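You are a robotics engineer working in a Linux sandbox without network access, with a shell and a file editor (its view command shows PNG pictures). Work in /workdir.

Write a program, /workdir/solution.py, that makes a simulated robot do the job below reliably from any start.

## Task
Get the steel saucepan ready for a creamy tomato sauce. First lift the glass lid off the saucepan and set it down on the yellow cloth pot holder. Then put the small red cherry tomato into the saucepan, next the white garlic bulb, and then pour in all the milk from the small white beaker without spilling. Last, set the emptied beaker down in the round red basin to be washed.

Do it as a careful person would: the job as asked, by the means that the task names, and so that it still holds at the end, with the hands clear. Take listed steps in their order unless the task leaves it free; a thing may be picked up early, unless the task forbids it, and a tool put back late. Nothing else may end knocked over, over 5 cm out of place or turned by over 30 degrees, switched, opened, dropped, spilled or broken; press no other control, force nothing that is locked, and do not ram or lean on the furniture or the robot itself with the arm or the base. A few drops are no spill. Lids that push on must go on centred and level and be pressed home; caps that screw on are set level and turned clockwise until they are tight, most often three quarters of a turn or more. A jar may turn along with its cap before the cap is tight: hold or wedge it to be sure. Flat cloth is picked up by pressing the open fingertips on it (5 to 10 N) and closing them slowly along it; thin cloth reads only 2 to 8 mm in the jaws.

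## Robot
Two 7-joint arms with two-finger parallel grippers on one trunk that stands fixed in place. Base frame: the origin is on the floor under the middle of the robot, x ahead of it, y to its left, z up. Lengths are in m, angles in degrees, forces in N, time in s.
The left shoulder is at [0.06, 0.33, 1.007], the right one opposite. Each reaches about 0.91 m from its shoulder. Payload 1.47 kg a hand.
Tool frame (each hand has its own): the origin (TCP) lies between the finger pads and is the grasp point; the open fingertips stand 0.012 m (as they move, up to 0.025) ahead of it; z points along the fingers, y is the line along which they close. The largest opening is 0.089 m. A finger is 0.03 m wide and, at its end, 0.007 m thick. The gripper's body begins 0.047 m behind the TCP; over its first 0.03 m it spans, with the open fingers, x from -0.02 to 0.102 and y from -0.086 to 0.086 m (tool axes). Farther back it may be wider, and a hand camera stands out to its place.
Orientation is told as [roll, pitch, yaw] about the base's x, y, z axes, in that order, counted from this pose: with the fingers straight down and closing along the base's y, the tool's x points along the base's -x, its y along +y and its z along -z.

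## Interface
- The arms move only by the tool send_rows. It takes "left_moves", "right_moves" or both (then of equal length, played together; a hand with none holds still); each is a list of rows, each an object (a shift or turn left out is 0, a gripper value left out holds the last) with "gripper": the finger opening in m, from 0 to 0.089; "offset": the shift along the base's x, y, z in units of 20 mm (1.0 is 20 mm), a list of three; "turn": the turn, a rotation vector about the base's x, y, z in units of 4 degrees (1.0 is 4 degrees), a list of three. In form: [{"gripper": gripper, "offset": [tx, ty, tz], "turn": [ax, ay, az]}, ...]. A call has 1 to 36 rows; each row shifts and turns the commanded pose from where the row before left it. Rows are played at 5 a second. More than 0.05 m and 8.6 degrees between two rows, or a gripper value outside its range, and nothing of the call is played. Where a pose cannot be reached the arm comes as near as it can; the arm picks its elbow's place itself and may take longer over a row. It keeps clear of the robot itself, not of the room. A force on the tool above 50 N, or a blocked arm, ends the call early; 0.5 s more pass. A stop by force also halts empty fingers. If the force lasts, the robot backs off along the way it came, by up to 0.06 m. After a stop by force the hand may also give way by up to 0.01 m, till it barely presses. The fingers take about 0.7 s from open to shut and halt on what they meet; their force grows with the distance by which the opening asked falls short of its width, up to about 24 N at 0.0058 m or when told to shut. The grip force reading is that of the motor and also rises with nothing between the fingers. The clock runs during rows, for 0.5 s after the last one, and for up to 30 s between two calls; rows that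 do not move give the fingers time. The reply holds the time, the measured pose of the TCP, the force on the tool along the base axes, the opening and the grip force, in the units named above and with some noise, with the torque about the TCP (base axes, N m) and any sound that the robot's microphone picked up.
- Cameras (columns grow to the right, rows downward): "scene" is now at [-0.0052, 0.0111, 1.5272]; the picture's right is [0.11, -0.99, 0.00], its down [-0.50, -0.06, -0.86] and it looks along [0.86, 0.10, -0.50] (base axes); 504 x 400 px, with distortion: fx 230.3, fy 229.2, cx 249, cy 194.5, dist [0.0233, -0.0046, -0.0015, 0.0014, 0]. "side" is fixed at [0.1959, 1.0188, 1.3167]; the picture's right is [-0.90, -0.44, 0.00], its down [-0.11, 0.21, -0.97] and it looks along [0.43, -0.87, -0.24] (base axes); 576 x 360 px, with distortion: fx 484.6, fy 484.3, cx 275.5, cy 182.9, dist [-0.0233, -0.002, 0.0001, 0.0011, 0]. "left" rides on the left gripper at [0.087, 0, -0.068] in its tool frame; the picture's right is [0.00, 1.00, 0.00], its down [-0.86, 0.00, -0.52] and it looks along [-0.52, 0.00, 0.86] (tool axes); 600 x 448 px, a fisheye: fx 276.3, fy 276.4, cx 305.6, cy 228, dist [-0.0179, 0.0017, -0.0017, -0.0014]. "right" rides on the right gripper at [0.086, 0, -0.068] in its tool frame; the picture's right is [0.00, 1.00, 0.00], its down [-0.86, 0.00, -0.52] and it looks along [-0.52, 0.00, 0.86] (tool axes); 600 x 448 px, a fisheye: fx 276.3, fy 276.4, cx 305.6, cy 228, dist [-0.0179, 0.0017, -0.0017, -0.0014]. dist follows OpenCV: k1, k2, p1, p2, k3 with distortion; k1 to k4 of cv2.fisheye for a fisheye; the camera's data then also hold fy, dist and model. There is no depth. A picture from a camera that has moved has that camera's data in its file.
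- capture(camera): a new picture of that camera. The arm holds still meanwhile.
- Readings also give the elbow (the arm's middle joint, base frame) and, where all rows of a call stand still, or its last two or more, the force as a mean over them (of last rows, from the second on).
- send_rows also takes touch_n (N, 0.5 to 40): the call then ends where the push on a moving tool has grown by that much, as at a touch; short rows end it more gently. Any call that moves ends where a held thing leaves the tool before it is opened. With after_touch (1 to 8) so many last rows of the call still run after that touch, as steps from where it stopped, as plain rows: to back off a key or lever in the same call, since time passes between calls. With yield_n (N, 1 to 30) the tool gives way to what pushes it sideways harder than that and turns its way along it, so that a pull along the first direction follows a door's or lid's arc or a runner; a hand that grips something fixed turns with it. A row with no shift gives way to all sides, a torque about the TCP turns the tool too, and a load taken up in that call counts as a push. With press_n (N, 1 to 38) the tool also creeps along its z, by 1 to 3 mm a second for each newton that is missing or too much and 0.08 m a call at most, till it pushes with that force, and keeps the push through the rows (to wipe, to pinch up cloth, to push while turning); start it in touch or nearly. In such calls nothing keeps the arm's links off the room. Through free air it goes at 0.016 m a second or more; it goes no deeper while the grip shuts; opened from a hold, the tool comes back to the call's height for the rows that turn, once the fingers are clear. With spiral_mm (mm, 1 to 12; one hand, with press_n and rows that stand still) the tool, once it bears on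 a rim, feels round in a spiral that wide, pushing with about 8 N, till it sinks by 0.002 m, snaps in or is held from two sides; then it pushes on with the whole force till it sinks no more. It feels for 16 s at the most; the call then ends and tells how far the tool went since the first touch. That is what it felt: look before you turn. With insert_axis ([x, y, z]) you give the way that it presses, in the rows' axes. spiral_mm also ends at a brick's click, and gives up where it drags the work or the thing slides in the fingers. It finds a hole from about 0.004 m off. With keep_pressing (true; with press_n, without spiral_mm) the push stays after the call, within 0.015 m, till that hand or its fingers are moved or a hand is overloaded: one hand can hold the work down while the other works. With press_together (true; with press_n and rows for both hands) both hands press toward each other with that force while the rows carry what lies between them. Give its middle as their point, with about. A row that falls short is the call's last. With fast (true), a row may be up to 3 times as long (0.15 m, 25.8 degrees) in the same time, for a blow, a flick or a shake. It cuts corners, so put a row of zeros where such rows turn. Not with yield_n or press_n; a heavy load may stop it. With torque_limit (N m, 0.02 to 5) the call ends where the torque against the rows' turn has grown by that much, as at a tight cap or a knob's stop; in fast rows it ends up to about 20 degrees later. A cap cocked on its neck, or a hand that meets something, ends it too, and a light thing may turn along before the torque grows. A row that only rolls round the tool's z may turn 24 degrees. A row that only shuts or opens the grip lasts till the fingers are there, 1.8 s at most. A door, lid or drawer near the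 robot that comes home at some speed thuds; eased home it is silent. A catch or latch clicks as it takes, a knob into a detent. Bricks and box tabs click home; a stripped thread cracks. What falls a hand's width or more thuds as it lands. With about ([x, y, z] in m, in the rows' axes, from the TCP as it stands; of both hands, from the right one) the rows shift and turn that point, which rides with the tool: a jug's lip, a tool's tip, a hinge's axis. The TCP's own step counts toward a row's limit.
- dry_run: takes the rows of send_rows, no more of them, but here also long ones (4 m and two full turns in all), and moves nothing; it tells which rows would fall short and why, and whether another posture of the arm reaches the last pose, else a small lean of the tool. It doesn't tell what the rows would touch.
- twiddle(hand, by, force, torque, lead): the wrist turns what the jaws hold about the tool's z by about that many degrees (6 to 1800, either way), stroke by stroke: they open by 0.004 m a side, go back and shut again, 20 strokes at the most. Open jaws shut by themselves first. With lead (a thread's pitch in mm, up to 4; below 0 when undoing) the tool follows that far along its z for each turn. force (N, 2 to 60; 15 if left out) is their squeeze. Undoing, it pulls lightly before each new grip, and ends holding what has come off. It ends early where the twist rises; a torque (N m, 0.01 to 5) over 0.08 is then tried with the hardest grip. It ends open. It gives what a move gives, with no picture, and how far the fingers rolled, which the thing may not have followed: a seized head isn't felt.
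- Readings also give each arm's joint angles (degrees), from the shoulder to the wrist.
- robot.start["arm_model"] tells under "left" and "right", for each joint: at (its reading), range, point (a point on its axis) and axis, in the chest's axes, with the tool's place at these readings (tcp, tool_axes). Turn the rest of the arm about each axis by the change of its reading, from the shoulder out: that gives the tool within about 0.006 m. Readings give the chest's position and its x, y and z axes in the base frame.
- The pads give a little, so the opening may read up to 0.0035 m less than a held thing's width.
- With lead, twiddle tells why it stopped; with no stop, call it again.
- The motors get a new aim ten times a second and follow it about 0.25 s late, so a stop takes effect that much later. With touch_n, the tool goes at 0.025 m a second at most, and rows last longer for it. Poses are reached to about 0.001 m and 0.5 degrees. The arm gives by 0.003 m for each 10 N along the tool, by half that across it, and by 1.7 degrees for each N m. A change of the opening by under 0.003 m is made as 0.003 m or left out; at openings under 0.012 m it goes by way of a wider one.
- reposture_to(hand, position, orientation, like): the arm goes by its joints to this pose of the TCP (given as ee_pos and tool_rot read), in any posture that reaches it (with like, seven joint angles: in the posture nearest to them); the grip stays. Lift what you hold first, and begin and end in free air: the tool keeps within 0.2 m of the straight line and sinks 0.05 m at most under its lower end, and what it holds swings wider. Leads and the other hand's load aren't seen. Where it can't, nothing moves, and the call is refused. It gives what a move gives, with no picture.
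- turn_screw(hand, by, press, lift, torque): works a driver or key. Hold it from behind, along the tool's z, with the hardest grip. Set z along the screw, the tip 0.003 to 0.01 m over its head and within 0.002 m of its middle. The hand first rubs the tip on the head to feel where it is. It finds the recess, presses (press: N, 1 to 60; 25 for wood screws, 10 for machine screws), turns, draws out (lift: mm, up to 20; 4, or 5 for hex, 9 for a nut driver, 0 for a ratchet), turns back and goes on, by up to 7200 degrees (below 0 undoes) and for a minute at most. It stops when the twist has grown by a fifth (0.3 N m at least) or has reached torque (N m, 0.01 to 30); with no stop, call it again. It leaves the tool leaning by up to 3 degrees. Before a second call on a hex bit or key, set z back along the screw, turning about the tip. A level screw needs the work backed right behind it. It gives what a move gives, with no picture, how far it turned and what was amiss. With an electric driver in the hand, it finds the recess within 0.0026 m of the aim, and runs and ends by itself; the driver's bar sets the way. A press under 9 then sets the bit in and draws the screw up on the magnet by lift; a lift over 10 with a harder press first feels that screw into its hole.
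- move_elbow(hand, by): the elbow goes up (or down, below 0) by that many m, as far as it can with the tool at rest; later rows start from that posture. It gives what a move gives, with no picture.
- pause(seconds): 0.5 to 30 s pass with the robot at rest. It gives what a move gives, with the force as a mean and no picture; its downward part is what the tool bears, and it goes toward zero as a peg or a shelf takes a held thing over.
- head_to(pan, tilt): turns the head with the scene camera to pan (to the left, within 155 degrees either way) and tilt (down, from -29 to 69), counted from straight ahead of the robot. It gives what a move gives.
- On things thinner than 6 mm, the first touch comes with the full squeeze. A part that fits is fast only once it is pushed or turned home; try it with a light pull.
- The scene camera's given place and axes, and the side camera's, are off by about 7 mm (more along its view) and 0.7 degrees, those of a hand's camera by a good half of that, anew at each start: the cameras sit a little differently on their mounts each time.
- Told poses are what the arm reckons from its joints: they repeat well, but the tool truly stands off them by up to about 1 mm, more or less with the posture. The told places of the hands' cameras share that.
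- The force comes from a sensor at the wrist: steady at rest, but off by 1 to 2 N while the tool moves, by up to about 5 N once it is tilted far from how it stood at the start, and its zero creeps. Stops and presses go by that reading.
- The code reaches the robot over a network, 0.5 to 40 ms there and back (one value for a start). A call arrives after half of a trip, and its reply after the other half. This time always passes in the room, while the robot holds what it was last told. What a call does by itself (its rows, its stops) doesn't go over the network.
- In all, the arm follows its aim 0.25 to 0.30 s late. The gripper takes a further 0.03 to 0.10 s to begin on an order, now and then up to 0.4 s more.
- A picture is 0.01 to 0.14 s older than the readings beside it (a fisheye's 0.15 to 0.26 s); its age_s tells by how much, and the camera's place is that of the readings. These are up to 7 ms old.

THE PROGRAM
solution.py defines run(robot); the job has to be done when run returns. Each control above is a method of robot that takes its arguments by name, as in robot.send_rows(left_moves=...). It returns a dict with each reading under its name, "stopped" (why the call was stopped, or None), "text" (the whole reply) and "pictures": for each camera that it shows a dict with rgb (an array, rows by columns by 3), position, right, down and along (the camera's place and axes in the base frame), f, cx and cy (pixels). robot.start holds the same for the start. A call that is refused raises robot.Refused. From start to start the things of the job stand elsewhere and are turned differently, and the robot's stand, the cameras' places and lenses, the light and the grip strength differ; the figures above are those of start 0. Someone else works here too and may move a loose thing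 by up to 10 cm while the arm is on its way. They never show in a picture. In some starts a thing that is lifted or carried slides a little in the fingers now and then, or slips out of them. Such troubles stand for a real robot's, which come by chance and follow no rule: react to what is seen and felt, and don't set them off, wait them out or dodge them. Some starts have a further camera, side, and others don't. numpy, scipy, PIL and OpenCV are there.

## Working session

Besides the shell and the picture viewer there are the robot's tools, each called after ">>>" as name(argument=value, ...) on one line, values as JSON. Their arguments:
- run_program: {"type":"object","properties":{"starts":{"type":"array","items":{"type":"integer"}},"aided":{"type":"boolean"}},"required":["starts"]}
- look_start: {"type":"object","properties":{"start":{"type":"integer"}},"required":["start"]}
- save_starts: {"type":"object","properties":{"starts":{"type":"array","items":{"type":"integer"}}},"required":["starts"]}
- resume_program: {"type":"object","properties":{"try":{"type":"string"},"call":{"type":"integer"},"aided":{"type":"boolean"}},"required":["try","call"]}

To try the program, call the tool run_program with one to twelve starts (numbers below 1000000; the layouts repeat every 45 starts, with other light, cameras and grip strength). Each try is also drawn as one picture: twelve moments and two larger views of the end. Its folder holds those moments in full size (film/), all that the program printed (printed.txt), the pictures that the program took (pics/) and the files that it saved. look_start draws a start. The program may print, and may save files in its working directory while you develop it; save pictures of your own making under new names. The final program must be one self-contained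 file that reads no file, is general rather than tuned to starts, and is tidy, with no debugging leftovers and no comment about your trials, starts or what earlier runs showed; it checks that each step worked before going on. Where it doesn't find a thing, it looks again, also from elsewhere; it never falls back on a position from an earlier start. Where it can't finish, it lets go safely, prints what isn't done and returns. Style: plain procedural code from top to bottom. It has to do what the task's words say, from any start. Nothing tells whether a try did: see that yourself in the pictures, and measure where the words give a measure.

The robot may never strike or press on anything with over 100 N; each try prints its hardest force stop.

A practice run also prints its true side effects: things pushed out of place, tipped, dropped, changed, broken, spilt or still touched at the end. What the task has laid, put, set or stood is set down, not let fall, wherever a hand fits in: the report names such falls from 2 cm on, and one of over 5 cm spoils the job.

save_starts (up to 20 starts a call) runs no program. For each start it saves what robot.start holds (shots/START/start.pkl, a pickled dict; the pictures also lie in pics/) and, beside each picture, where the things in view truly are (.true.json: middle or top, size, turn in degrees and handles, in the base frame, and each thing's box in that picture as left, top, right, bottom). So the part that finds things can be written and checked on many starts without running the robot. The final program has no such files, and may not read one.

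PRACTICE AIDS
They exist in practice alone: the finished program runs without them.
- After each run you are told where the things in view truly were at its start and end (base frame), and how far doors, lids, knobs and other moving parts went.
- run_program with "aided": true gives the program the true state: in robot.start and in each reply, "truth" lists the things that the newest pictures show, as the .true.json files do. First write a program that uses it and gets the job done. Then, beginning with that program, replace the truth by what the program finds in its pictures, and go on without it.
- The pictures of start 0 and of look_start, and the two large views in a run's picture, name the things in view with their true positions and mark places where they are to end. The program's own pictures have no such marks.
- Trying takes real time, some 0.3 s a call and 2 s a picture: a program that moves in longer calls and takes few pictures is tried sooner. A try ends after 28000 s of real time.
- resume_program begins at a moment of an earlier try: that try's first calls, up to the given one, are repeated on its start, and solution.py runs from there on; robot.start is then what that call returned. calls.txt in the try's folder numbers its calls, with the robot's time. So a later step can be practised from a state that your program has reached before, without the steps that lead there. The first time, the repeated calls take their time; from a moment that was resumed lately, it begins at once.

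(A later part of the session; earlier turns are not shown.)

>>> run_program(starts=[13502,13505,13514,13518,13522,13525,13527,13529,13533,13539,13541,13544])

```text
start 13502: the program ran to its end; ended at 344 s after 144 calls; force stops 0; side effects: none; picture: runs/031_start13502/film.png
truly, at the start (base frame, m): saucepan lid middle [0.68, 0.17, 1.015], turned 0.0 degrees; yellow pot holder middle [0.719, -0.355, 0.905], its own corners [[0.797, -0.432, 0.903], [0.797, -0.431, 0.909], [0.612, -0.359, 0.909], [0.611, -0.363, 0.903]], 58% lying open; cherry tomato middle [0.581, -0.226, 0.914], turned 62.0 degrees; saucepan middle [0.68, 0.253, 0.949], turned 90.0 degrees; garlic bulb middle [0.582, -0.131, 0.926], turned -176.0 degrees; milk jug middle [0.568, 0.02, 0.943], turned 174.0 degrees; enamel basin middle [0.81, -0.103, 0.936], turned -94.0 degrees; microwave stop button middle [0.72, -0.197, 1.489], slid to -0.0 (shut 0.0, open 0.002)
truly, at the end (base frame, m): saucepan lid middle [0.721, -0.346, 0.939], turned -31.0 degrees; yellow pot holder middle [0.719, -0.355, 0.905], its own corners [[0.797, -0.432, 0.903], [0.797, -0.431, 0.909], [0.612, -0.359, 0.909], [0.611, -0.363, 0.903]], 58% lying open; cherry tomato middle [0.727, 0.198, 0.919], turned -98.0 degrees; saucepan middle [0.68, 0.253, 0.949], turned 90.0 degrees; garlic bulb middle [0.664, 0.148, 0.921], turned -54.0 degrees; milk jug middle [0.826, -0.099, 0.947], turned 154.0 degrees; enamel basin middle [0.81, -0.103, 0.936], turned -94.0 degrees; cooker front left knob middle [0.45, -0.67, 0.833], turned to 0.0 degrees (shut 0.0, open 160.0); cooker back left knob middle [0.45, -0.786, 0.833], turned to 0.0 degrees (shut 0.0, open 160.0)
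truly, parts that move: microwave stop button slides from 0 (shut) to 2 (open) mm: -0 at the start, -0 to -0 on the way, -0 at the end; cooker front left knob turns from 0 (shut) to 160 (open) degrees: 0 at the start, 0 to 0 on the way, 0 at the end; cooker back left knob turns from 0 (shut) to 160 (open) degrees: 0 at the start, 0 to 0 on the way, 0 at the end; bread bin lid turns from 0 (shut) to 78 (open) degrees: -0 at the start, -0 to -0 on the way, -0 at the end; microwave door turns from 0 (shut) to 100 (open) degrees: 0 at the start, 0 to 0 on the way, 0 at the end; cooker gas cock turns from 0 (shut) to 90 (open) degrees: 90 at the start, 90 to 90 on the way, 90 at the end

start 13505: the program ran to its end; ended at 287 s after 121 calls; force stops 0; side effects: none; picture: runs/031_start13505/film.png
truly, at the start (base frame, m): saucepan lid middle [0.68, 0.22, 1.015], turned 0.0 degrees; yellow pot holder middle [0.719, -0.305, 0.905], its own corners [[0.797, -0.382, 0.903], [0.797, -0.381, 0.909], [0.612, -0.309, 0.909], [0.611, -0.313, 0.903]], 58% lying open; cherry tomato middle [0.56, -0.029, 0.914], turned -130.0 degrees; saucepan middle [0.68, 0.303, 0.949], turned 90.0 degrees; garlic bulb middle [0.568, -0.103, 0.926], turned 78.0 degrees; milk jug middle [0.577, 0.044, 0.943], turned 180.0 degrees; enamel basin middle [0.809, -0.051, 0.936], turned -8.0 degrees
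truly, at the end (base frame, m): saucepan lid middle [0.718, -0.3, 0.939], turned -51.0 degrees; yellow pot holder middle [0.719, -0.305, 0.905], its own corners [[0.797, -0.382, 0.903], [0.797, -0.381, 0.909], [0.612, -0.309, 0.909], [0.611, -0.313, 0.903]], 58% lying open; cherry tomato middle [0.73, 0.205, 0.918], turned -106.0 degrees; saucepan middle [0.68, 0.303, 0.949], turned 90.0 degrees; garlic bulb middle [0.674, 0.185, 0.921], turned -44.0 degrees; milk jug middle [0.826, -0.044, 0.947], turned 168.0 degrees; enamel basin middle [0.809, -0.051, 0.936], turned -8.0 degrees; cooker front left knob middle [0.45, -0.62, 0.833], turned to 0.0 degrees (shut 0.0, open 160.0); cooker back left knob middle [0.45, -0.736, 0.833], turned to 0.0 degrees (shut 0.0, open 160.0)
truly, parts that move: cooker front left knob turns from 0 (shut) to 160 (open) degrees: 0 at the start, 0 to 0 on the way, 0 at the end; cooker back left knob turns from 0 (shut) to 160 (open) degrees: 0 at the start, 0 to 0 on the way, 0 at the end; bread bin lid turns from 0 (shut) to 78 (open) degrees: -0 at the start, -0 to -0 on the way, -0 at the end; cooker gas cock turns from 0 (shut) to 90 (open) degrees: 90 at the start, 90 to 90 on the way, 90 at the end; cooker back right knob turns from 0 (shut) to 160 (open) degrees: 0 at the start, 0 to 0 on the way, 0 at the end; cooker front right knob turns from 0 (shut) to 160 (open) degrees: 0 at the start, 0 to 0 on the way, 0 at the end

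start 13514: the program ran to its end; ended at 279 s after 121 calls; force stops 0; side effects: none; picture: runs/031_start13514/film.png
truly, at the start (base frame, m): saucepan lid middle [0.361, 0.601, 1.015], turned 45.0 degrees; yellow pot holder middle [0.759, 0.257, 0.905], its own corners [[0.869, 0.258, 0.903], [0.868, 0.259, 0.909], [0.687, 0.179, 0.909], [0.688, 0.175, 0.903]], 58% lying open; cherry tomato middle [0.644, 0.155, 0.914], turned -171.0 degrees; saucepan middle [0.302, 0.66, 0.949], turned 135.0 degrees; garlic bulb middle [0.504, 0.281, 0.926], turned -146.0 degrees; milk jug middle [0.397, 0.367, 0.943], turned 45.0 degrees; enamel basin middle [0.631, 0.484, 0.936], turned -37.0 degrees
truly, at the end (base frame, m): saucepan lid middle [0.759, 0.261, 0.939], turned -3.0 degrees; yellow pot holder middle [0.759, 0.257, 0.905], its own corners [[0.869, 0.258, 0.903], [0.868, 0.259, 0.909], [0.687, 0.179, 0.909], [0.688, 0.175, 0.903]], 58% lying open; cherry tomato middle [0.318, 0.647, 0.919], turned 41.0 degrees; saucepan middle [0.302, 0.66, 0.949], turned 135.0 degrees; garlic bulb middle [0.378, 0.591, 0.921], turned 96.0 degrees; milk jug middle [0.645, 0.483, 0.947], turned 34.0 degrees; enamel basin middle [0.631, 0.484, 0.936], turned -37.0 degrees; bread bin lid middle [-0.031, 1.021, 1.016], turned to -0.0 degrees (shut 0.0, open 78.0)
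truly, parts that move: bread bin lid turns from 0 (shut) to 78 (open) degrees: -0 at the start, -0 to -0 on the way, -0 at the end; microwave door turns from 0 (shut) to 100 (open) degrees: 0 at the start, 0 to 0 on the way, 0 at the end; microwave stop button slides from 0 (shut) to 2 (open) mm: -0 at the start, -0 to -0 on the way, -0 at the end; microwave start button slides from 0 (shut) to 2 (open) mm: -0 at the start, -0 to -0 on the way, -0 at the end; cooker front left knob turns from 0 (shut) to 160 (open) degrees: 0 at the start, 0 to 0 on the way, 0 at the end; cooker gas cock turns from 0 (shut) to 90 (open) degrees: 90 at the start, 90 to 90 on the way, 90 at the end; right grocery cupboard door turns from 0 (shut) to 100 (open) degrees: 0 at the start, 0 to 0 on the way, 0 at the end

start 13518: the program ran to its end; ended at 358 s after 140 calls; force stops 0; side effects: none; picture: runs/031_start13518/film.png
truly, at the start (base frame, m): saucepan lid middle [0.68, 0.27, 1.015], turned 0.0 degrees; yellow pot holder middle [0.719, -0.255, 0.905], its own corners [[0.797, -0.332, 0.903], [0.797, -0.331, 0.909], [0.612, -0.259, 0.909], [0.611, -0.263, 0.903]], 58% lying open; cherry tomato middle [0.586, -0.221, 0.914], turned -23.0 degrees; saucepan middle [0.68, 0.353, 0.949], turned 90.0 degrees; garlic bulb middle [0.565, -0.073, 0.926], turned -147.0 degrees; milk jug middle [0.57, 0.11, 0.943], turned 0.0 degrees; enamel basin middle [0.852, 0.001, 0.936], turned 7.0 degrees; microwave start button middle [0.72, -0.141, 1.489], slid to -0.0 (shut 0.0, open 0.002); microwave stop button middle [0.72, -0.097, 1.489], slid to -0.0 (shut 0.0, open 0.002)
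truly, at the end (base frame, m): saucepan lid middle [0.717, -0.249, 0.939], turned 14.0 degrees; yellow pot holder middle [0.719, -0.255, 0.905], its own corners [[0.797, -0.332, 0.903], [0.797, -0.331, 0.909], [0.612, -0.259, 0.909], [0.611, -0.263, 0.903]], 58% lying open; cherry tomato middle [0.728, 0.231, 0.919], turned -36.0 degrees; saucepan middle [0.68, 0.353, 0.949], turned 90.0 degrees; garlic bulb middle [0.71, 0.311, 0.931], turned -126.0 degrees; milk jug middle [0.852, 0.0, 0.947], turned -28.0 degrees; enamel basin middle [0.852, 0.001, 0.936], turned 7.0 degrees; cooker back left knob middle [0.45, -0.686, 0.833], turned to 0.0 degrees (shut 0.0, open 160.0); cooker front left knob middle [0.45, -0.57, 0.833], turned to 0.0 degrees (shut 0.0, open 160.0)
truly, parts that move: microwave start button slides from 0 (shut) to 2 (open) mm: -0 at the start, -0 to -0 on the way, -0 at the end; microwave stop button slides from 0 (shut) to 2 (open) mm: -0 at the start, -0 to -0 on the way, -0 at the end; cooker front left knob turns from 0 (shut) to 160 (open) degrees: 0 at the start, 0 to 0 on the way, 0 at the end; cooker back left knob turns from 0 (shut) to 160 (open) degrees: 0 at the start, 0 to 0 on the way, 0 at the end; cooker back right knob turns from 0 (shut) to 160 (open) degrees: 0 at the start, 0 to 0 on the way, 0 at the end; cooker gas cock turns from 0 (shut) to 90 (open) degrees: 90 at the start, 90 to 90 on the way, 90 at the end; bread bin lid turns from 0 (shut) to 78 (open) degrees: -0 at the start, -0 to -0 on the way, -0 at the end

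start 13522: the program ran to its end; ended at 352 s after 154 calls; force stops 0; side effects: none; picture: runs/031_start13522/film.png
truly, at the start (base frame, m): saucepan lid middle [0.68, 0.22, 1.015], turned 0.0 degrees; yellow pot holder middle [0.719, -0.305, 0.905], its own corners [[0.797, -0.382, 0.903], [0.797, -0.381, 0.909], [0.612, -0.309, 0.909], [0.611, -0.313, 0.903]], 58% lying open; cherry tomato middle [0.613, -0.129, 0.914], turned -85.0 degrees; saucepan middle [0.68, 0.303, 0.949], turned 90.0 degrees; garlic bulb middle [0.681, -0.157, 0.926], turned 159.0 degrees; milk jug middle [0.57, 0.06, 0.943], turned 0.0 degrees; enamel basin middle [0.881, -0.04, 0.936], turned 94.0 degrees; microwave stop button middle [0.72, -0.147, 1.489], slid to -0.0 (shut 0.0, open 0.002); microwave start button middle [0.72, -0.191, 1.489], slid to -0.0 (shut 0.0, open 0.002)
truly, at the end (base frame, m): saucepan lid middle [0.724, -0.305, 0.939], turned -29.0 degrees; yellow pot holder middle [0.719, -0.305, 0.905], its own corners [[0.797, -0.382, 0.903], [0.797, -0.381, 0.909], [0.612, -0.309, 0.909], [0.611, -0.313, 0.903]], 58% lying open; cherry tomato middle [0.664, 0.242, 0.919], turned 85.0 degrees; saucepan middle [0.68, 0.303, 0.949], turned 90.0 degrees; garlic bulb middle [0.683, 0.181, 0.921], turned -40.0 degrees; milk jug middle [0.852, -0.048, 0.947], turned 2.0 degrees; enamel basin middle [0.881, -0.04, 0.936], turned 94.0 degrees; cooker front left knob middle [0.45, -0.62, 0.833], turned to 0.0 degrees (shut 0.0, open 160.0); cooker back left knob middle [0.45, -0.736, 0.833], turned to 0.0 degrees (shut 0.0, open 160.0)
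truly, parts that move: microwave stop button slides from 0 (shut) to 2 (open) mm: -0 at the start, -0 to -0 on the way, -0 at the end; microwave start button slides from 0 (shut) to 2 (open) mm: -0 at the start, -0 to -0 on the way, -0 at the end; cooker front left knob turns from 0 (shut) to 160 (open) degrees: 0 at the start, 0 to 0 on the way, 0 at the end; cooker back left knob turns from 0 (shut) to 160 (open) degrees: 0 at the start, 0 to 0 on the way, 0 at the end; bread bin lid turns from 0 (shut) to 78 (open) degrees: -0 at the start, -0 to -0 on the way, -0 at the end; cooker gas cock turns from 0 (shut) to 90 (open) degrees: 90 at the start, 90 to 90 on the way, 90 at the end; cooker back right knob turns from 0 (shut) to 160 (open) degrees: 0 at the start, 0 to 0 on the way, 0 at the end

start 13525: the program ran to its end; ended at 323 s after 140 calls; force stops 0; side effects: none; picture: runs/031_start13525/film.png
truly, at the start (base frame, m): saucepan lid middle [0.73, 0.17, 1.015], turned 0.0 degrees; yellow pot holder middle [0.769, -0.355, 0.905], its own corners [[0.847, -0.432, 0.903], [0.847, -0.431, 0.909], [0.662, -0.359, 0.909], [0.661, -0.363, 0.903]], 58% lying open; cherry tomato middle [0.601, -0.292, 0.914], turned 137.0 degrees; saucepan middle [0.73, 0.253, 0.949], turned 90.0 degrees; garlic bulb middle [0.62, -0.107, 0.926], turned 71.0 degrees; milk jug middle [0.607, -0.005, 0.943], turned -113.0 degrees; enamel basin middle [0.858, -0.119, 0.936], turned -89.0 degrees
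truly, at the end (base frame, m): saucepan lid middle [0.775, -0.349, 0.939], turned -18.0 degrees; yellow pot holder middle [0.769, -0.355, 0.905], its own corners [[0.847, -0.432, 0.903], [0.847, -0.431, 0.909], [0.662, -0.359, 0.909], [0.661, -0.363, 0.903]], 58% lying open; cherry tomato middle [0.774, 0.185, 0.919], turned -64.0 degrees; saucepan middle [0.73, 0.253, 0.949], turned 90.0 degrees; garlic bulb middle [0.731, 0.192, 0.921], turned -117.0 degrees; milk jug middle [0.859, -0.118, 0.947], turned -97.0 degrees; enamel basin middle [0.858, -0.119, 0.936], turned -89.0 degrees
truly, parts that move: cooker front left knob turns from 0 (shut) to 160 (open) degrees: 0 at the start, 0 to 0 on the way, 0 at the end; bread bin lid turns from 0 (shut) to 78 (open) degrees: -0 at the start, -0 to -0 on the way, -0 at the end; microwave stop button slides from 0 (shut) to 2 (open) mm: -0 at the start, -0 to -0 on the way, -0 at the end; microwave start button slides from 0 (shut) to 2 (open) mm: -0 at the start, -0 to -0 on the way, -0 at the end; cooker gas cock turns from 0 (shut) to 90 (open) degrees: 90 at the start, 90 to 90 on the way, 90 at the end; cooker back left knob turns from 0 (shut) to 160 (open) degrees: 0 at the start, 0 to 0 on the way, 0 at the end

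start 13527: the program ran to its end; ended at 227 s after 99 calls; force stops 0; side effects: none; picture: runs/031_start13527/film.png
truly, at the start (base frame, m): saucepan lid middle [0.636, -0.325, 1.015], turned -45.0 degrees; yellow pot holder middle [0.293, -0.724, 0.905], its own corners [[0.294, -0.834, 0.903], [0.294, -0.833, 0.909], [0.214, -0.652, 0.909], [0.211, -0.653, 0.903]], 58% lying open; cherry tomato middle [0.181, -0.608, 0.914], turned 106.0 degrees; saucepan middle [0.695, -0.266, 0.949], turned 45.0 degrees; garlic bulb middle [0.364, -0.404, 0.926], turned 76.0 degrees; milk jug middle [0.445, -0.361, 0.943], turned -45.0 degrees; enamel basin middle [0.502, -0.573, 0.936], turned -45.0 degrees; microwave stop button middle [0.405, -0.612, 1.489], slid to -0.0 (shut 0.0, open 0.002); microwave start button middle [0.374, -0.644, 1.489], slid to -0.0 (shut 0.0, open 0.002); microwave door middle [0.574, -0.467, 1.591], turned to 0.0 degrees (shut 0.0, open 100.0)
truly, at the end (base frame, m): saucepan lid middle [0.298, -0.721, 0.939], turned -106.0 degrees; yellow pot holder middle [0.293, -0.724, 0.905], its own corners [[0.294, -0.834, 0.903], [0.294, -0.832, 0.909], [0.214, -0.652, 0.909], [0.211, -0.653, 0.903]], 58% lying open; cherry tomato middle [0.688, -0.324, 0.919], turned 169.0 degrees; saucepan middle [0.695, -0.266, 0.949], turned 45.0 degrees; garlic bulb middle [0.633, -0.324, 0.931], turned 87.0 degrees; milk jug middle [0.445, -0.361, 0.943], turned -45.0 degrees; enamel basin middle [0.502, -0.573, 0.936], turned -45.0 degrees; cooker front left knob middle [-0.12, -0.757, 0.833], turned to 0.0 degrees (shut 0.0, open 160.0); cooker back left knob middle [-0.202, -0.839, 0.833], turned to 0.0 degrees (shut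 0.0, open 160.0)
truly, parts that move: microwave stop button slides from 0 (shut) to 2 (open) mm: -0 at the start, -0 to -0 on the way, -0 at the end; microwave start button slides from 0 (shut) to 2 (open) mm: -0 at the start, -0 to -0 on the way, -0 at the end; microwave door turns from 0 (shut) to 100 (open) degrees: 0 at the start, 0 to 0 on the way, 0 at the end; cooker front left knob turns from 0 (shut) to 160 (open) degrees: 0 at the start, 0 to 0 on the way, 0 at the end; cooker back left knob turns from 0 (shut) to 160 (open) degrees: 0 at the start, 0 to 0 on the way, 0 at the end; cooker gas cock turns from 0 (shut) to 90 (open) degrees: 90 at the start, 90 to 90 on the way, 90 at the end; right grocery cupboard door turns from 0 (shut) to 100 (open) degrees: 0 at the start, 0 to 0 on the way, 0 at the end
Giving up: no hand can take the garlic to the pan. Not done: the garlic to the pan, the beaker to the basin, the milk.

start 13529: the program ran to its end; ended at 404 s after 168 calls; force stops 0; side effects: none; picture: runs/031_start13529/film.png
truly, at the start (base frame, m): saucepan lid middle [0.68, 0.22, 1.015], turned 0.0 degrees; yellow pot holder middle [0.719, -0.305, 0.905], its own corners [[0.797, -0.382, 0.903], [0.797, -0.381, 0.909], [0.612, -0.309, 0.909], [0.611, -0.313, 0.903]], 58% lying open; cherry tomato middle [0.632, -0.411, 0.914], turned 137.0 degrees; saucepan middle [0.68, 0.303, 0.949], turned 90.0 degrees; garlic bulb middle [0.546, -0.294, 0.926], turned -24.0 degrees; milk jug middle [0.549, 0.009, 0.943], turned -136.0 degrees; enamel basin middle [0.76, -0.05, 0.936], turned 0.0 degrees
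truly, at the end (base frame, m): saucepan lid middle [0.718, -0.298, 0.939], turned -29.0 degrees; yellow pot holder middle [0.719, -0.305, 0.905], its own corners [[0.797, -0.382, 0.903], [0.797, -0.381, 0.909], [0.612, -0.309, 0.909], [0.611, -0.313, 0.903]], 58% lying open; cherry tomato middle [0.677, 0.248, 0.919], turned 62.0 degrees; saucepan middle [0.68, 0.303, 0.949], turned 90.0 degrees; garlic bulb middle [0.688, 0.194, 0.931], turned 23.0 degrees; milk jug middle [0.77, -0.057, 0.947], turned -143.0 degrees; enamel basin middle [0.76, -0.05, 0.936], turned 0.0 degrees; cooker front left knob middle [0.45, -0.62, 0.833], turned to 0.0 degrees (shut 0.0, open 160.0); cooker back left knob middle [0.45, -0.736, 0.833], turned to 0.0 degrees (shut 0.0, open 160.0)
truly, parts that move: cooker front left knob turns from 0 (shut) to 160 (open) degrees: 0 at the start, 0 to 0 on the way, 0 at the end; cooker back left knob turns from 0 (shut) to 160 (open) degrees: 0 at the start, 0 to 0 on the way, 0 at the end; bread bin lid turns from 0 (shut) to 78 (open) degrees: -0 at the start, -0 to -0 on the way, -0 at the end; microwave door turns from 0 (shut) to 100 (open) degrees: 0 at the start, 0 to 0 on the way, 0 at the end; cooker gas cock turns from 0 (shut) to 90 (open) degrees: 90 at the start, 90 to 90 on the way, 90 at the end; cooker back right knob turns from 0 (shut) to 160 (open) degrees: 0 at the start, 0 to 0 on the way, 0 at the end

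start 13533: the program ran to its end; ended at 345 s after 141 calls; force stops 0; side effects: none; picture: runs/031_start13533/film.png
truly, at the start (base frame, m): saucepan lid middle [0.68, 0.17, 1.015], turned 0.0 degrees; yellow pot holder middle [0.719, -0.355, 0.905], its own corners [[0.797, -0.432, 0.903], [0.797, -0.431, 0.909], [0.612, -0.359, 0.909], [0.611, -0.363, 0.903]], 58% lying open; cherry tomato middle [0.574, -0.339, 0.914], turned 16.0 degrees; saucepan middle [0.68, 0.253, 0.949], turned 90.0 degrees; garlic bulb middle [0.553, -0.271, 0.926], turned 6.0 degrees; milk jug middle [0.605, 0.0, 0.943], turned -109.0 degrees; enamel basin middle [0.84, -0.094, 0.936], turned 79.0 degrees; microwave stop button middle [0.72, -0.197, 1.489], slid to -0.0 (shut 0.0, open 0.002); microwave start button middle [0.72, -0.24, 1.489], slid to -0.0 (shut 0.0, open 0.002)
truly, at the end (base frame, m): saucepan lid middle [0.72, -0.351, 0.939], turned -31.0 degrees; yellow pot holder middle [0.719, -0.355, 0.905], its own corners [[0.797, -0.432, 0.903], [0.797, -0.431, 0.909], [0.612, -0.359, 0.909], [0.611, -0.363, 0.903]], 58% lying open; cherry tomato middle [0.711, 0.179, 0.919], turned -80.0 degrees; saucepan middle [0.68, 0.253, 0.949], turned 90.0 degrees; garlic bulb middle [0.646, 0.182, 0.931], turned 40.0 degrees; milk jug middle [0.847, -0.082, 0.947], turned -141.0 degrees; enamel basin middle [0.84, -0.094, 0.936], turned 79.0 degrees; cooker front left knob middle [0.45, -0.67, 0.833], turned to 0.0 degrees (shut 0.0, open 160.0); cooker back left knob middle [0.45, -0.786, 0.833], turned to 0.0 degrees (shut 0.0, open 160.0)
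truly, parts that move: microwave stop button slides from 0 (shut) to 2 (open) mm: -0 at the start, -0 to -0 on the way, -0 at the end; microwave start button slides from 0 (shut) to 2 (open) mm: -0 at the start, -0 to -0 on the way, -0 at the end; cooker front left knob turns from 0 (shut) to 160 (open) degrees: 0 at the start, 0 to 0 on the way, 0 at the end; cooker back left knob turns from 0 (shut) to 160 (open) degrees: 0 at the start, 0 to 0 on the way, 0 at the end; bread bin lid turns from 0 (shut) to 78 (open) degrees: -0 at the start, -0 to -0 on the way, -0 at the end; microwave door turns from 0 (shut) to 100 (open) degrees: 0 at the start, 0 to 0 on the way, 0 at the end; cooker gas cock turns from 0 (shut) to 90 (open) degrees: 90 at the start, 90 to 90 on the way, 90 at the end; right grocery cupboard door turns from 0 (shut) to 100 (open) degrees: 0 at the start, 0 to 0 on the way, 0 at the end

start 13539: the program ran to its end; ended at 340 s after 145 calls; force stops 0; side effects: none; picture: runs/031_start13539/film.png
truly, at the start (base frame, m): saucepan lid middle [0.68, 0.17, 1.015], turned 0.0 degrees; yellow pot holder middle [0.719, -0.355, 0.905], its own corners [[0.797, -0.432, 0.903], [0.797, -0.431, 0.909], [0.612, -0.359, 0.909], [0.611, -0.363, 0.903]], 58% lying open; cherry tomato middle [0.559, -0.34, 0.914], turned 22.0 degrees; saucepan middle [0.68, 0.253, 0.949], turned 90.0 degrees; garlic bulb middle [0.581, -0.118, 0.926], turned 134.0 degrees; milk jug middle [0.57, 0.01, 0.943], turned 0.0 degrees; enamel basin middle [0.788, -0.094, 0.936], turned -79.0 degrees
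truly, at the end (base frame, m): saucepan lid middle [0.718, -0.347, 0.939], turned -41.0 degrees; yellow pot holder middle [0.719, -0.355, 0.905], its own corners [[0.797, -0.432, 0.903], [0.797, -0.431, 0.909], [0.612, -0.359, 0.909], [0.611, -0.363, 0.903]], 58% lying open; cherry tomato middle [0.715, 0.157, 0.919], turned -162.0 degrees; saucepan middle [0.68, 0.253, 0.949], turned 90.0 degrees; garlic bulb middle [0.716, 0.202, 0.931], turned 174.0 degrees; milk jug middle [0.803, -0.089, 0.947], turned -16.0 degrees; enamel basin middle [0.788, -0.094, 0.936], turned -79.0 degrees; cooker front left knob middle [0.45, -0.67, 0.833], turned to 0.0 degrees (shut 0.0, open 160.0); cooker back left knob middle [0.45, -0.786, 0.833], turned to 0.0 degrees (shut 0.0, open 160.0)
truly, parts that move: microwave start button slides from 0 (shut) to 2 (open) mm: -0 at the start, -0 to -0 on the way, -0 at the end; microwave stop button slides from 0 (shut) to 2 (open) mm: -0 at the start, -0 to -0 on the way, -0 at the end; cooker front left knob turns from 0 (shut) to 160 (open) degrees: 0 at the start, 0 to 0 on the way, 0 at the end; cooker back left knob turns from 0 (shut) to 160 (open) degrees: 0 at the start, 0 to 0 on the way, 0 at the end; bread bin lid turns from 0 (shut) to 78 (open) degrees: -0 at the start, -0 to -0 on the way, -0 at the end; microwave door turns from 0 (shut) to 100 (open) degrees: 0 at the start, 0 to 0 on the way, 0 at the end; cooker gas cock turns from 0 (shut) to 90 (open) degrees: 90 at the start, 90 to 90 on the way, 90 at the end; right grocery cupboard door turns from 0 (shut) to 100 (open) degrees: 0 at the start, 0 to 0 on the way, 0 at the end

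start 13541: the program ran to its end; ended at 312 s after 122 calls; force stops 0; side effects: none; picture: runs/031_start13541/film.png
truly, at the start (base frame, m): saucepan lid middle [0.73, 0.22, 1.015], turned 0.0 degrees; yellow pot holder middle [0.769, -0.305, 0.905], its own corners [[0.847, -0.382, 0.903], [0.847, -0.381, 0.909], [0.662, -0.309, 0.909], [0.661, -0.313, 0.903]], 58% lying open; cherry tomato middle [0.587, -0.202, 0.914], turned -49.0 degrees; saucepan middle [0.73, 0.303, 0.949], turned 90.0 degrees; garlic bulb middle [0.596, -0.101, 0.926], turned -151.0 degrees; milk jug middle [0.605, 0.002, 0.943], turned -168.0 degrees; enamel basin middle [0.855, -0.064, 0.936], turned -83.0 degrees
truly, at the end (base frame, m): saucepan lid middle [0.769, -0.301, 0.939], turned -57.0 degrees; yellow pot holder middle [0.769, -0.305, 0.905], its own corners [[0.847, -0.382, 0.903], [0.847, -0.381, 0.909], [0.662, -0.309, 0.909], [0.661, -0.313, 0.903]], 58% lying open; cherry tomato middle [0.771, 0.248, 0.919], turned 139.0 degrees; saucepan middle [0.73, 0.303, 0.949], turned 90.0 degrees; garlic bulb middle [0.727, 0.233, 0.931], turned -100.0 degrees; milk jug middle [0.854, -0.063, 0.947], turned 149.0 degrees; enamel basin middle [0.855, -0.064, 0.936], turned -83.0 degrees
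truly, parts that move: cooker front left knob turns from 0 (shut) to 160 (open) degrees: 0 at the start, 0 to 0 on the way, 0 at the end; cooker back left knob turns from 0 (shut) to 160 (open) degrees: 0 at the start, 0 to 0 on the way, 0 at the end; microwave start button slides from 0 (shut) to 2 (open) mm: -0 at the start, -0 to -0 on the way, -0 at the end; microwave stop button slides from 0 (shut) to 2 (open) mm: -0 at the start, -0 to -0 on the way, -0 at the end; microwave door turns from 0 (shut) to 100 (open) degrees: 0 at the start, 0 to 0 on the way, 0 at the end; cooker gas cock turns from 0 (shut) to 90 (open) degrees: 90 at the start, 90 to 90 on the way, 90 at the end; cooker back right knob turns from 0 (shut) to 160 (open) degrees: 0 at the start, 0 to 0 on the way, 0 at the end; bread bin lid turns from 0 (shut) to 78 (open) degrees: -0 at the start, -0 to -0 on the way, -0 at the end

start 13544: the program ran to its end; ended at 289 s after 127 calls; force stops 0; side effects: none; picture: runs/031_start13544/film.png
truly, at the start (base frame, m): saucepan lid middle [0.325, 0.636, 1.015], turned 45.0 degrees; yellow pot holder middle [0.724, 0.293, 0.905], its own corners [[0.834, 0.293, 0.903], [0.833, 0.294, 0.909], [0.652, 0.214, 0.909], [0.653, 0.211, 0.903]], 58% lying open; cherry tomato middle [0.544, 0.208, 0.914], turned 10.0 degrees; saucepan middle [0.267, 0.695, 0.949], turned 135.0 degrees; garlic bulb middle [0.503, 0.337, 0.926], turned 36.0 degrees; milk jug middle [0.382, 0.416, 0.943], turned -99.0 degrees; enamel basin middle [0.61, 0.565, 0.936], turned -134.0 degrees
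truly, at the end (base frame, m): saucepan lid middle [0.726, 0.301, 0.939], turned -7.0 degrees; yellow pot holder middle [0.724, 0.293, 0.905], its own corners [[0.834, 0.293, 0.903], [0.833, 0.294, 0.909], [0.652, 0.214, 0.909], [0.653, 0.211, 0.903]], 58% lying open; cherry tomato middle [0.374, 0.652, 0.919], turned -133.0 degrees; saucepan middle [0.267, 0.695, 0.949], turned 135.0 degrees; garlic bulb middle [0.306, 0.594, 0.931], turned 85.0 degrees; milk jug middle [0.625, 0.558, 0.947], turned -71.0 degrees; enamel basin middle [0.61, 0.565, 0.936], turned -134.0 degrees; bread bin lid middle [-0.067, 1.057, 1.016], turned to -0.0 degrees (shut 0.0, open 78.0)
truly, parts that move: microwave stop button slides from 0 (shut) to 2 (open) mm: -0 at the start, -0 to -0 on the way, -0 at the end; microwave door turns from 0 (shut) to 100 (open) degrees: 0 at the start, 0 to 0 on the way, 0 at the end; microwave start button slides from 0 (shut) to 2 (open) mm: -0 at the start, -0 to -0 on the way, -0 at the end; bread bin lid turns from 0 (shut) to 78 (open) degrees: -0 at the start, -0 to -0 on the way, -0 at the end; cooker front left knob turns from 0 (shut) to 160 (open) degrees: 0 at the start, 0 to 0 on the way, 0 at the end; cooker gas cock turns from 0 (shut) to 90 (open) degrees: 90 at the start, 90 to 90 on the way, 90 at the end
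```

```bash
cd /workdir && ls runs | tail -15 && ls runs/031_start13527 runs/031_start13527/pics && cat runs/031_start13527/printed.txt && tail -60 runs/031_start13527/calls.txt | cut -c1-220
```

```text
030_start9041
030_start9042
030_start9043
031_start13502
031_start13505
031_start13514
031_start13518
031_start13522
031_start13525
031_start13527
031_start13529
031_start13533
031_start13539
031_start13541
031_start13544
runs/031_start13527:
calls.txt
film
film.png
pics
printed.txt
solution.py

runs/031_start13527/pics:
000_left.json
000_left.png
000_right.json
000_right.png
000_scene.json
000_scene.png
000_side.json
000_side.png
010_left.json
010_left.png
018_right.json
018_right.png
028_right.json
028_right.png
031_right.json
031_right.png
033_right.json
033_right.png
042_right.json
042_right.png
052_right.json
052_right.png
057_right.json
057_right.png
060_right.json
060_right.png
062_right.json
062_right.png
072_right.json
072_right.png
080_right.json
080_right.png
085_right.json
085_right.png
088_right.json
088_right.png
090_right.json
090_right.png
099_right.json
099_right.png
107_right.json
107_right.png
117_left.json
117_left.png
121_left.json
121_left.png
Giving up: no hand can take the garlic to the pan. Not done: the garlic to the pan, the beaker to the basin, the milk.
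40 83.1 s send_rows
41 83.2 s capture
42 89.3 s reposture_to
43 90.6 s reposture_to
44 92.1 s send_rows
45 92.1 s capture
46 97.4 s send_rows
47 97.4 s capture
48 100.7 s send_rows
49 100.7 s capture
50 102.3 s send_rows
51 104.0 s send_rows
52 105.8 s send_rows
53 107.3 s send_rows
54 111.1 s send_rows
55 120.0 s send_rows
56 120.0 s capture
57 122.0 s send_rows
58 127.0 s send_rows
59 128.9 s send_rows
60 130.2 s pause
61 131.5 s send_rows
62 133.5 s send_rows
63 133.5 s capture
64 138.9 s reposture_to
65 140.4 s reposture_to
66 143.8 s send_rows
67 143.8 s capture
68 148.4 s send_rows
69 148.4 s capture
70 151.4 s send_rows
71 151.4 s capture
72 152.6 s send_rows
73 154.4 s send_rows
74 156.2 s send_rows
75 157.7 s send_rows
76 161.5 s send_rows
77 168.2 s send_rows
78 168.2 s capture
79 169.4 s send_rows
80 174.4 s send_rows
81 176.8 s send_rows
82 178.0 s pause
83 179.4 s send_rows
84 181.3 s send_rows
85 181.3 s capture
86 183.2 s reposture_to
87 185.4 s reposture_to
88 187.7 s reposture_to
89 189.1 s reposture_to
90 190.3 s reposture_to
91 191.7 s reposture_to
92 193.0 s reposture_to
93 195.0 s send_rows
94 195.0 s capture
95 197.4 s reposture_to
96 198.6 s send_rows
97 198.6 s capture
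98 225.0 s reposture_to
99 227.3 s reposture_to
```

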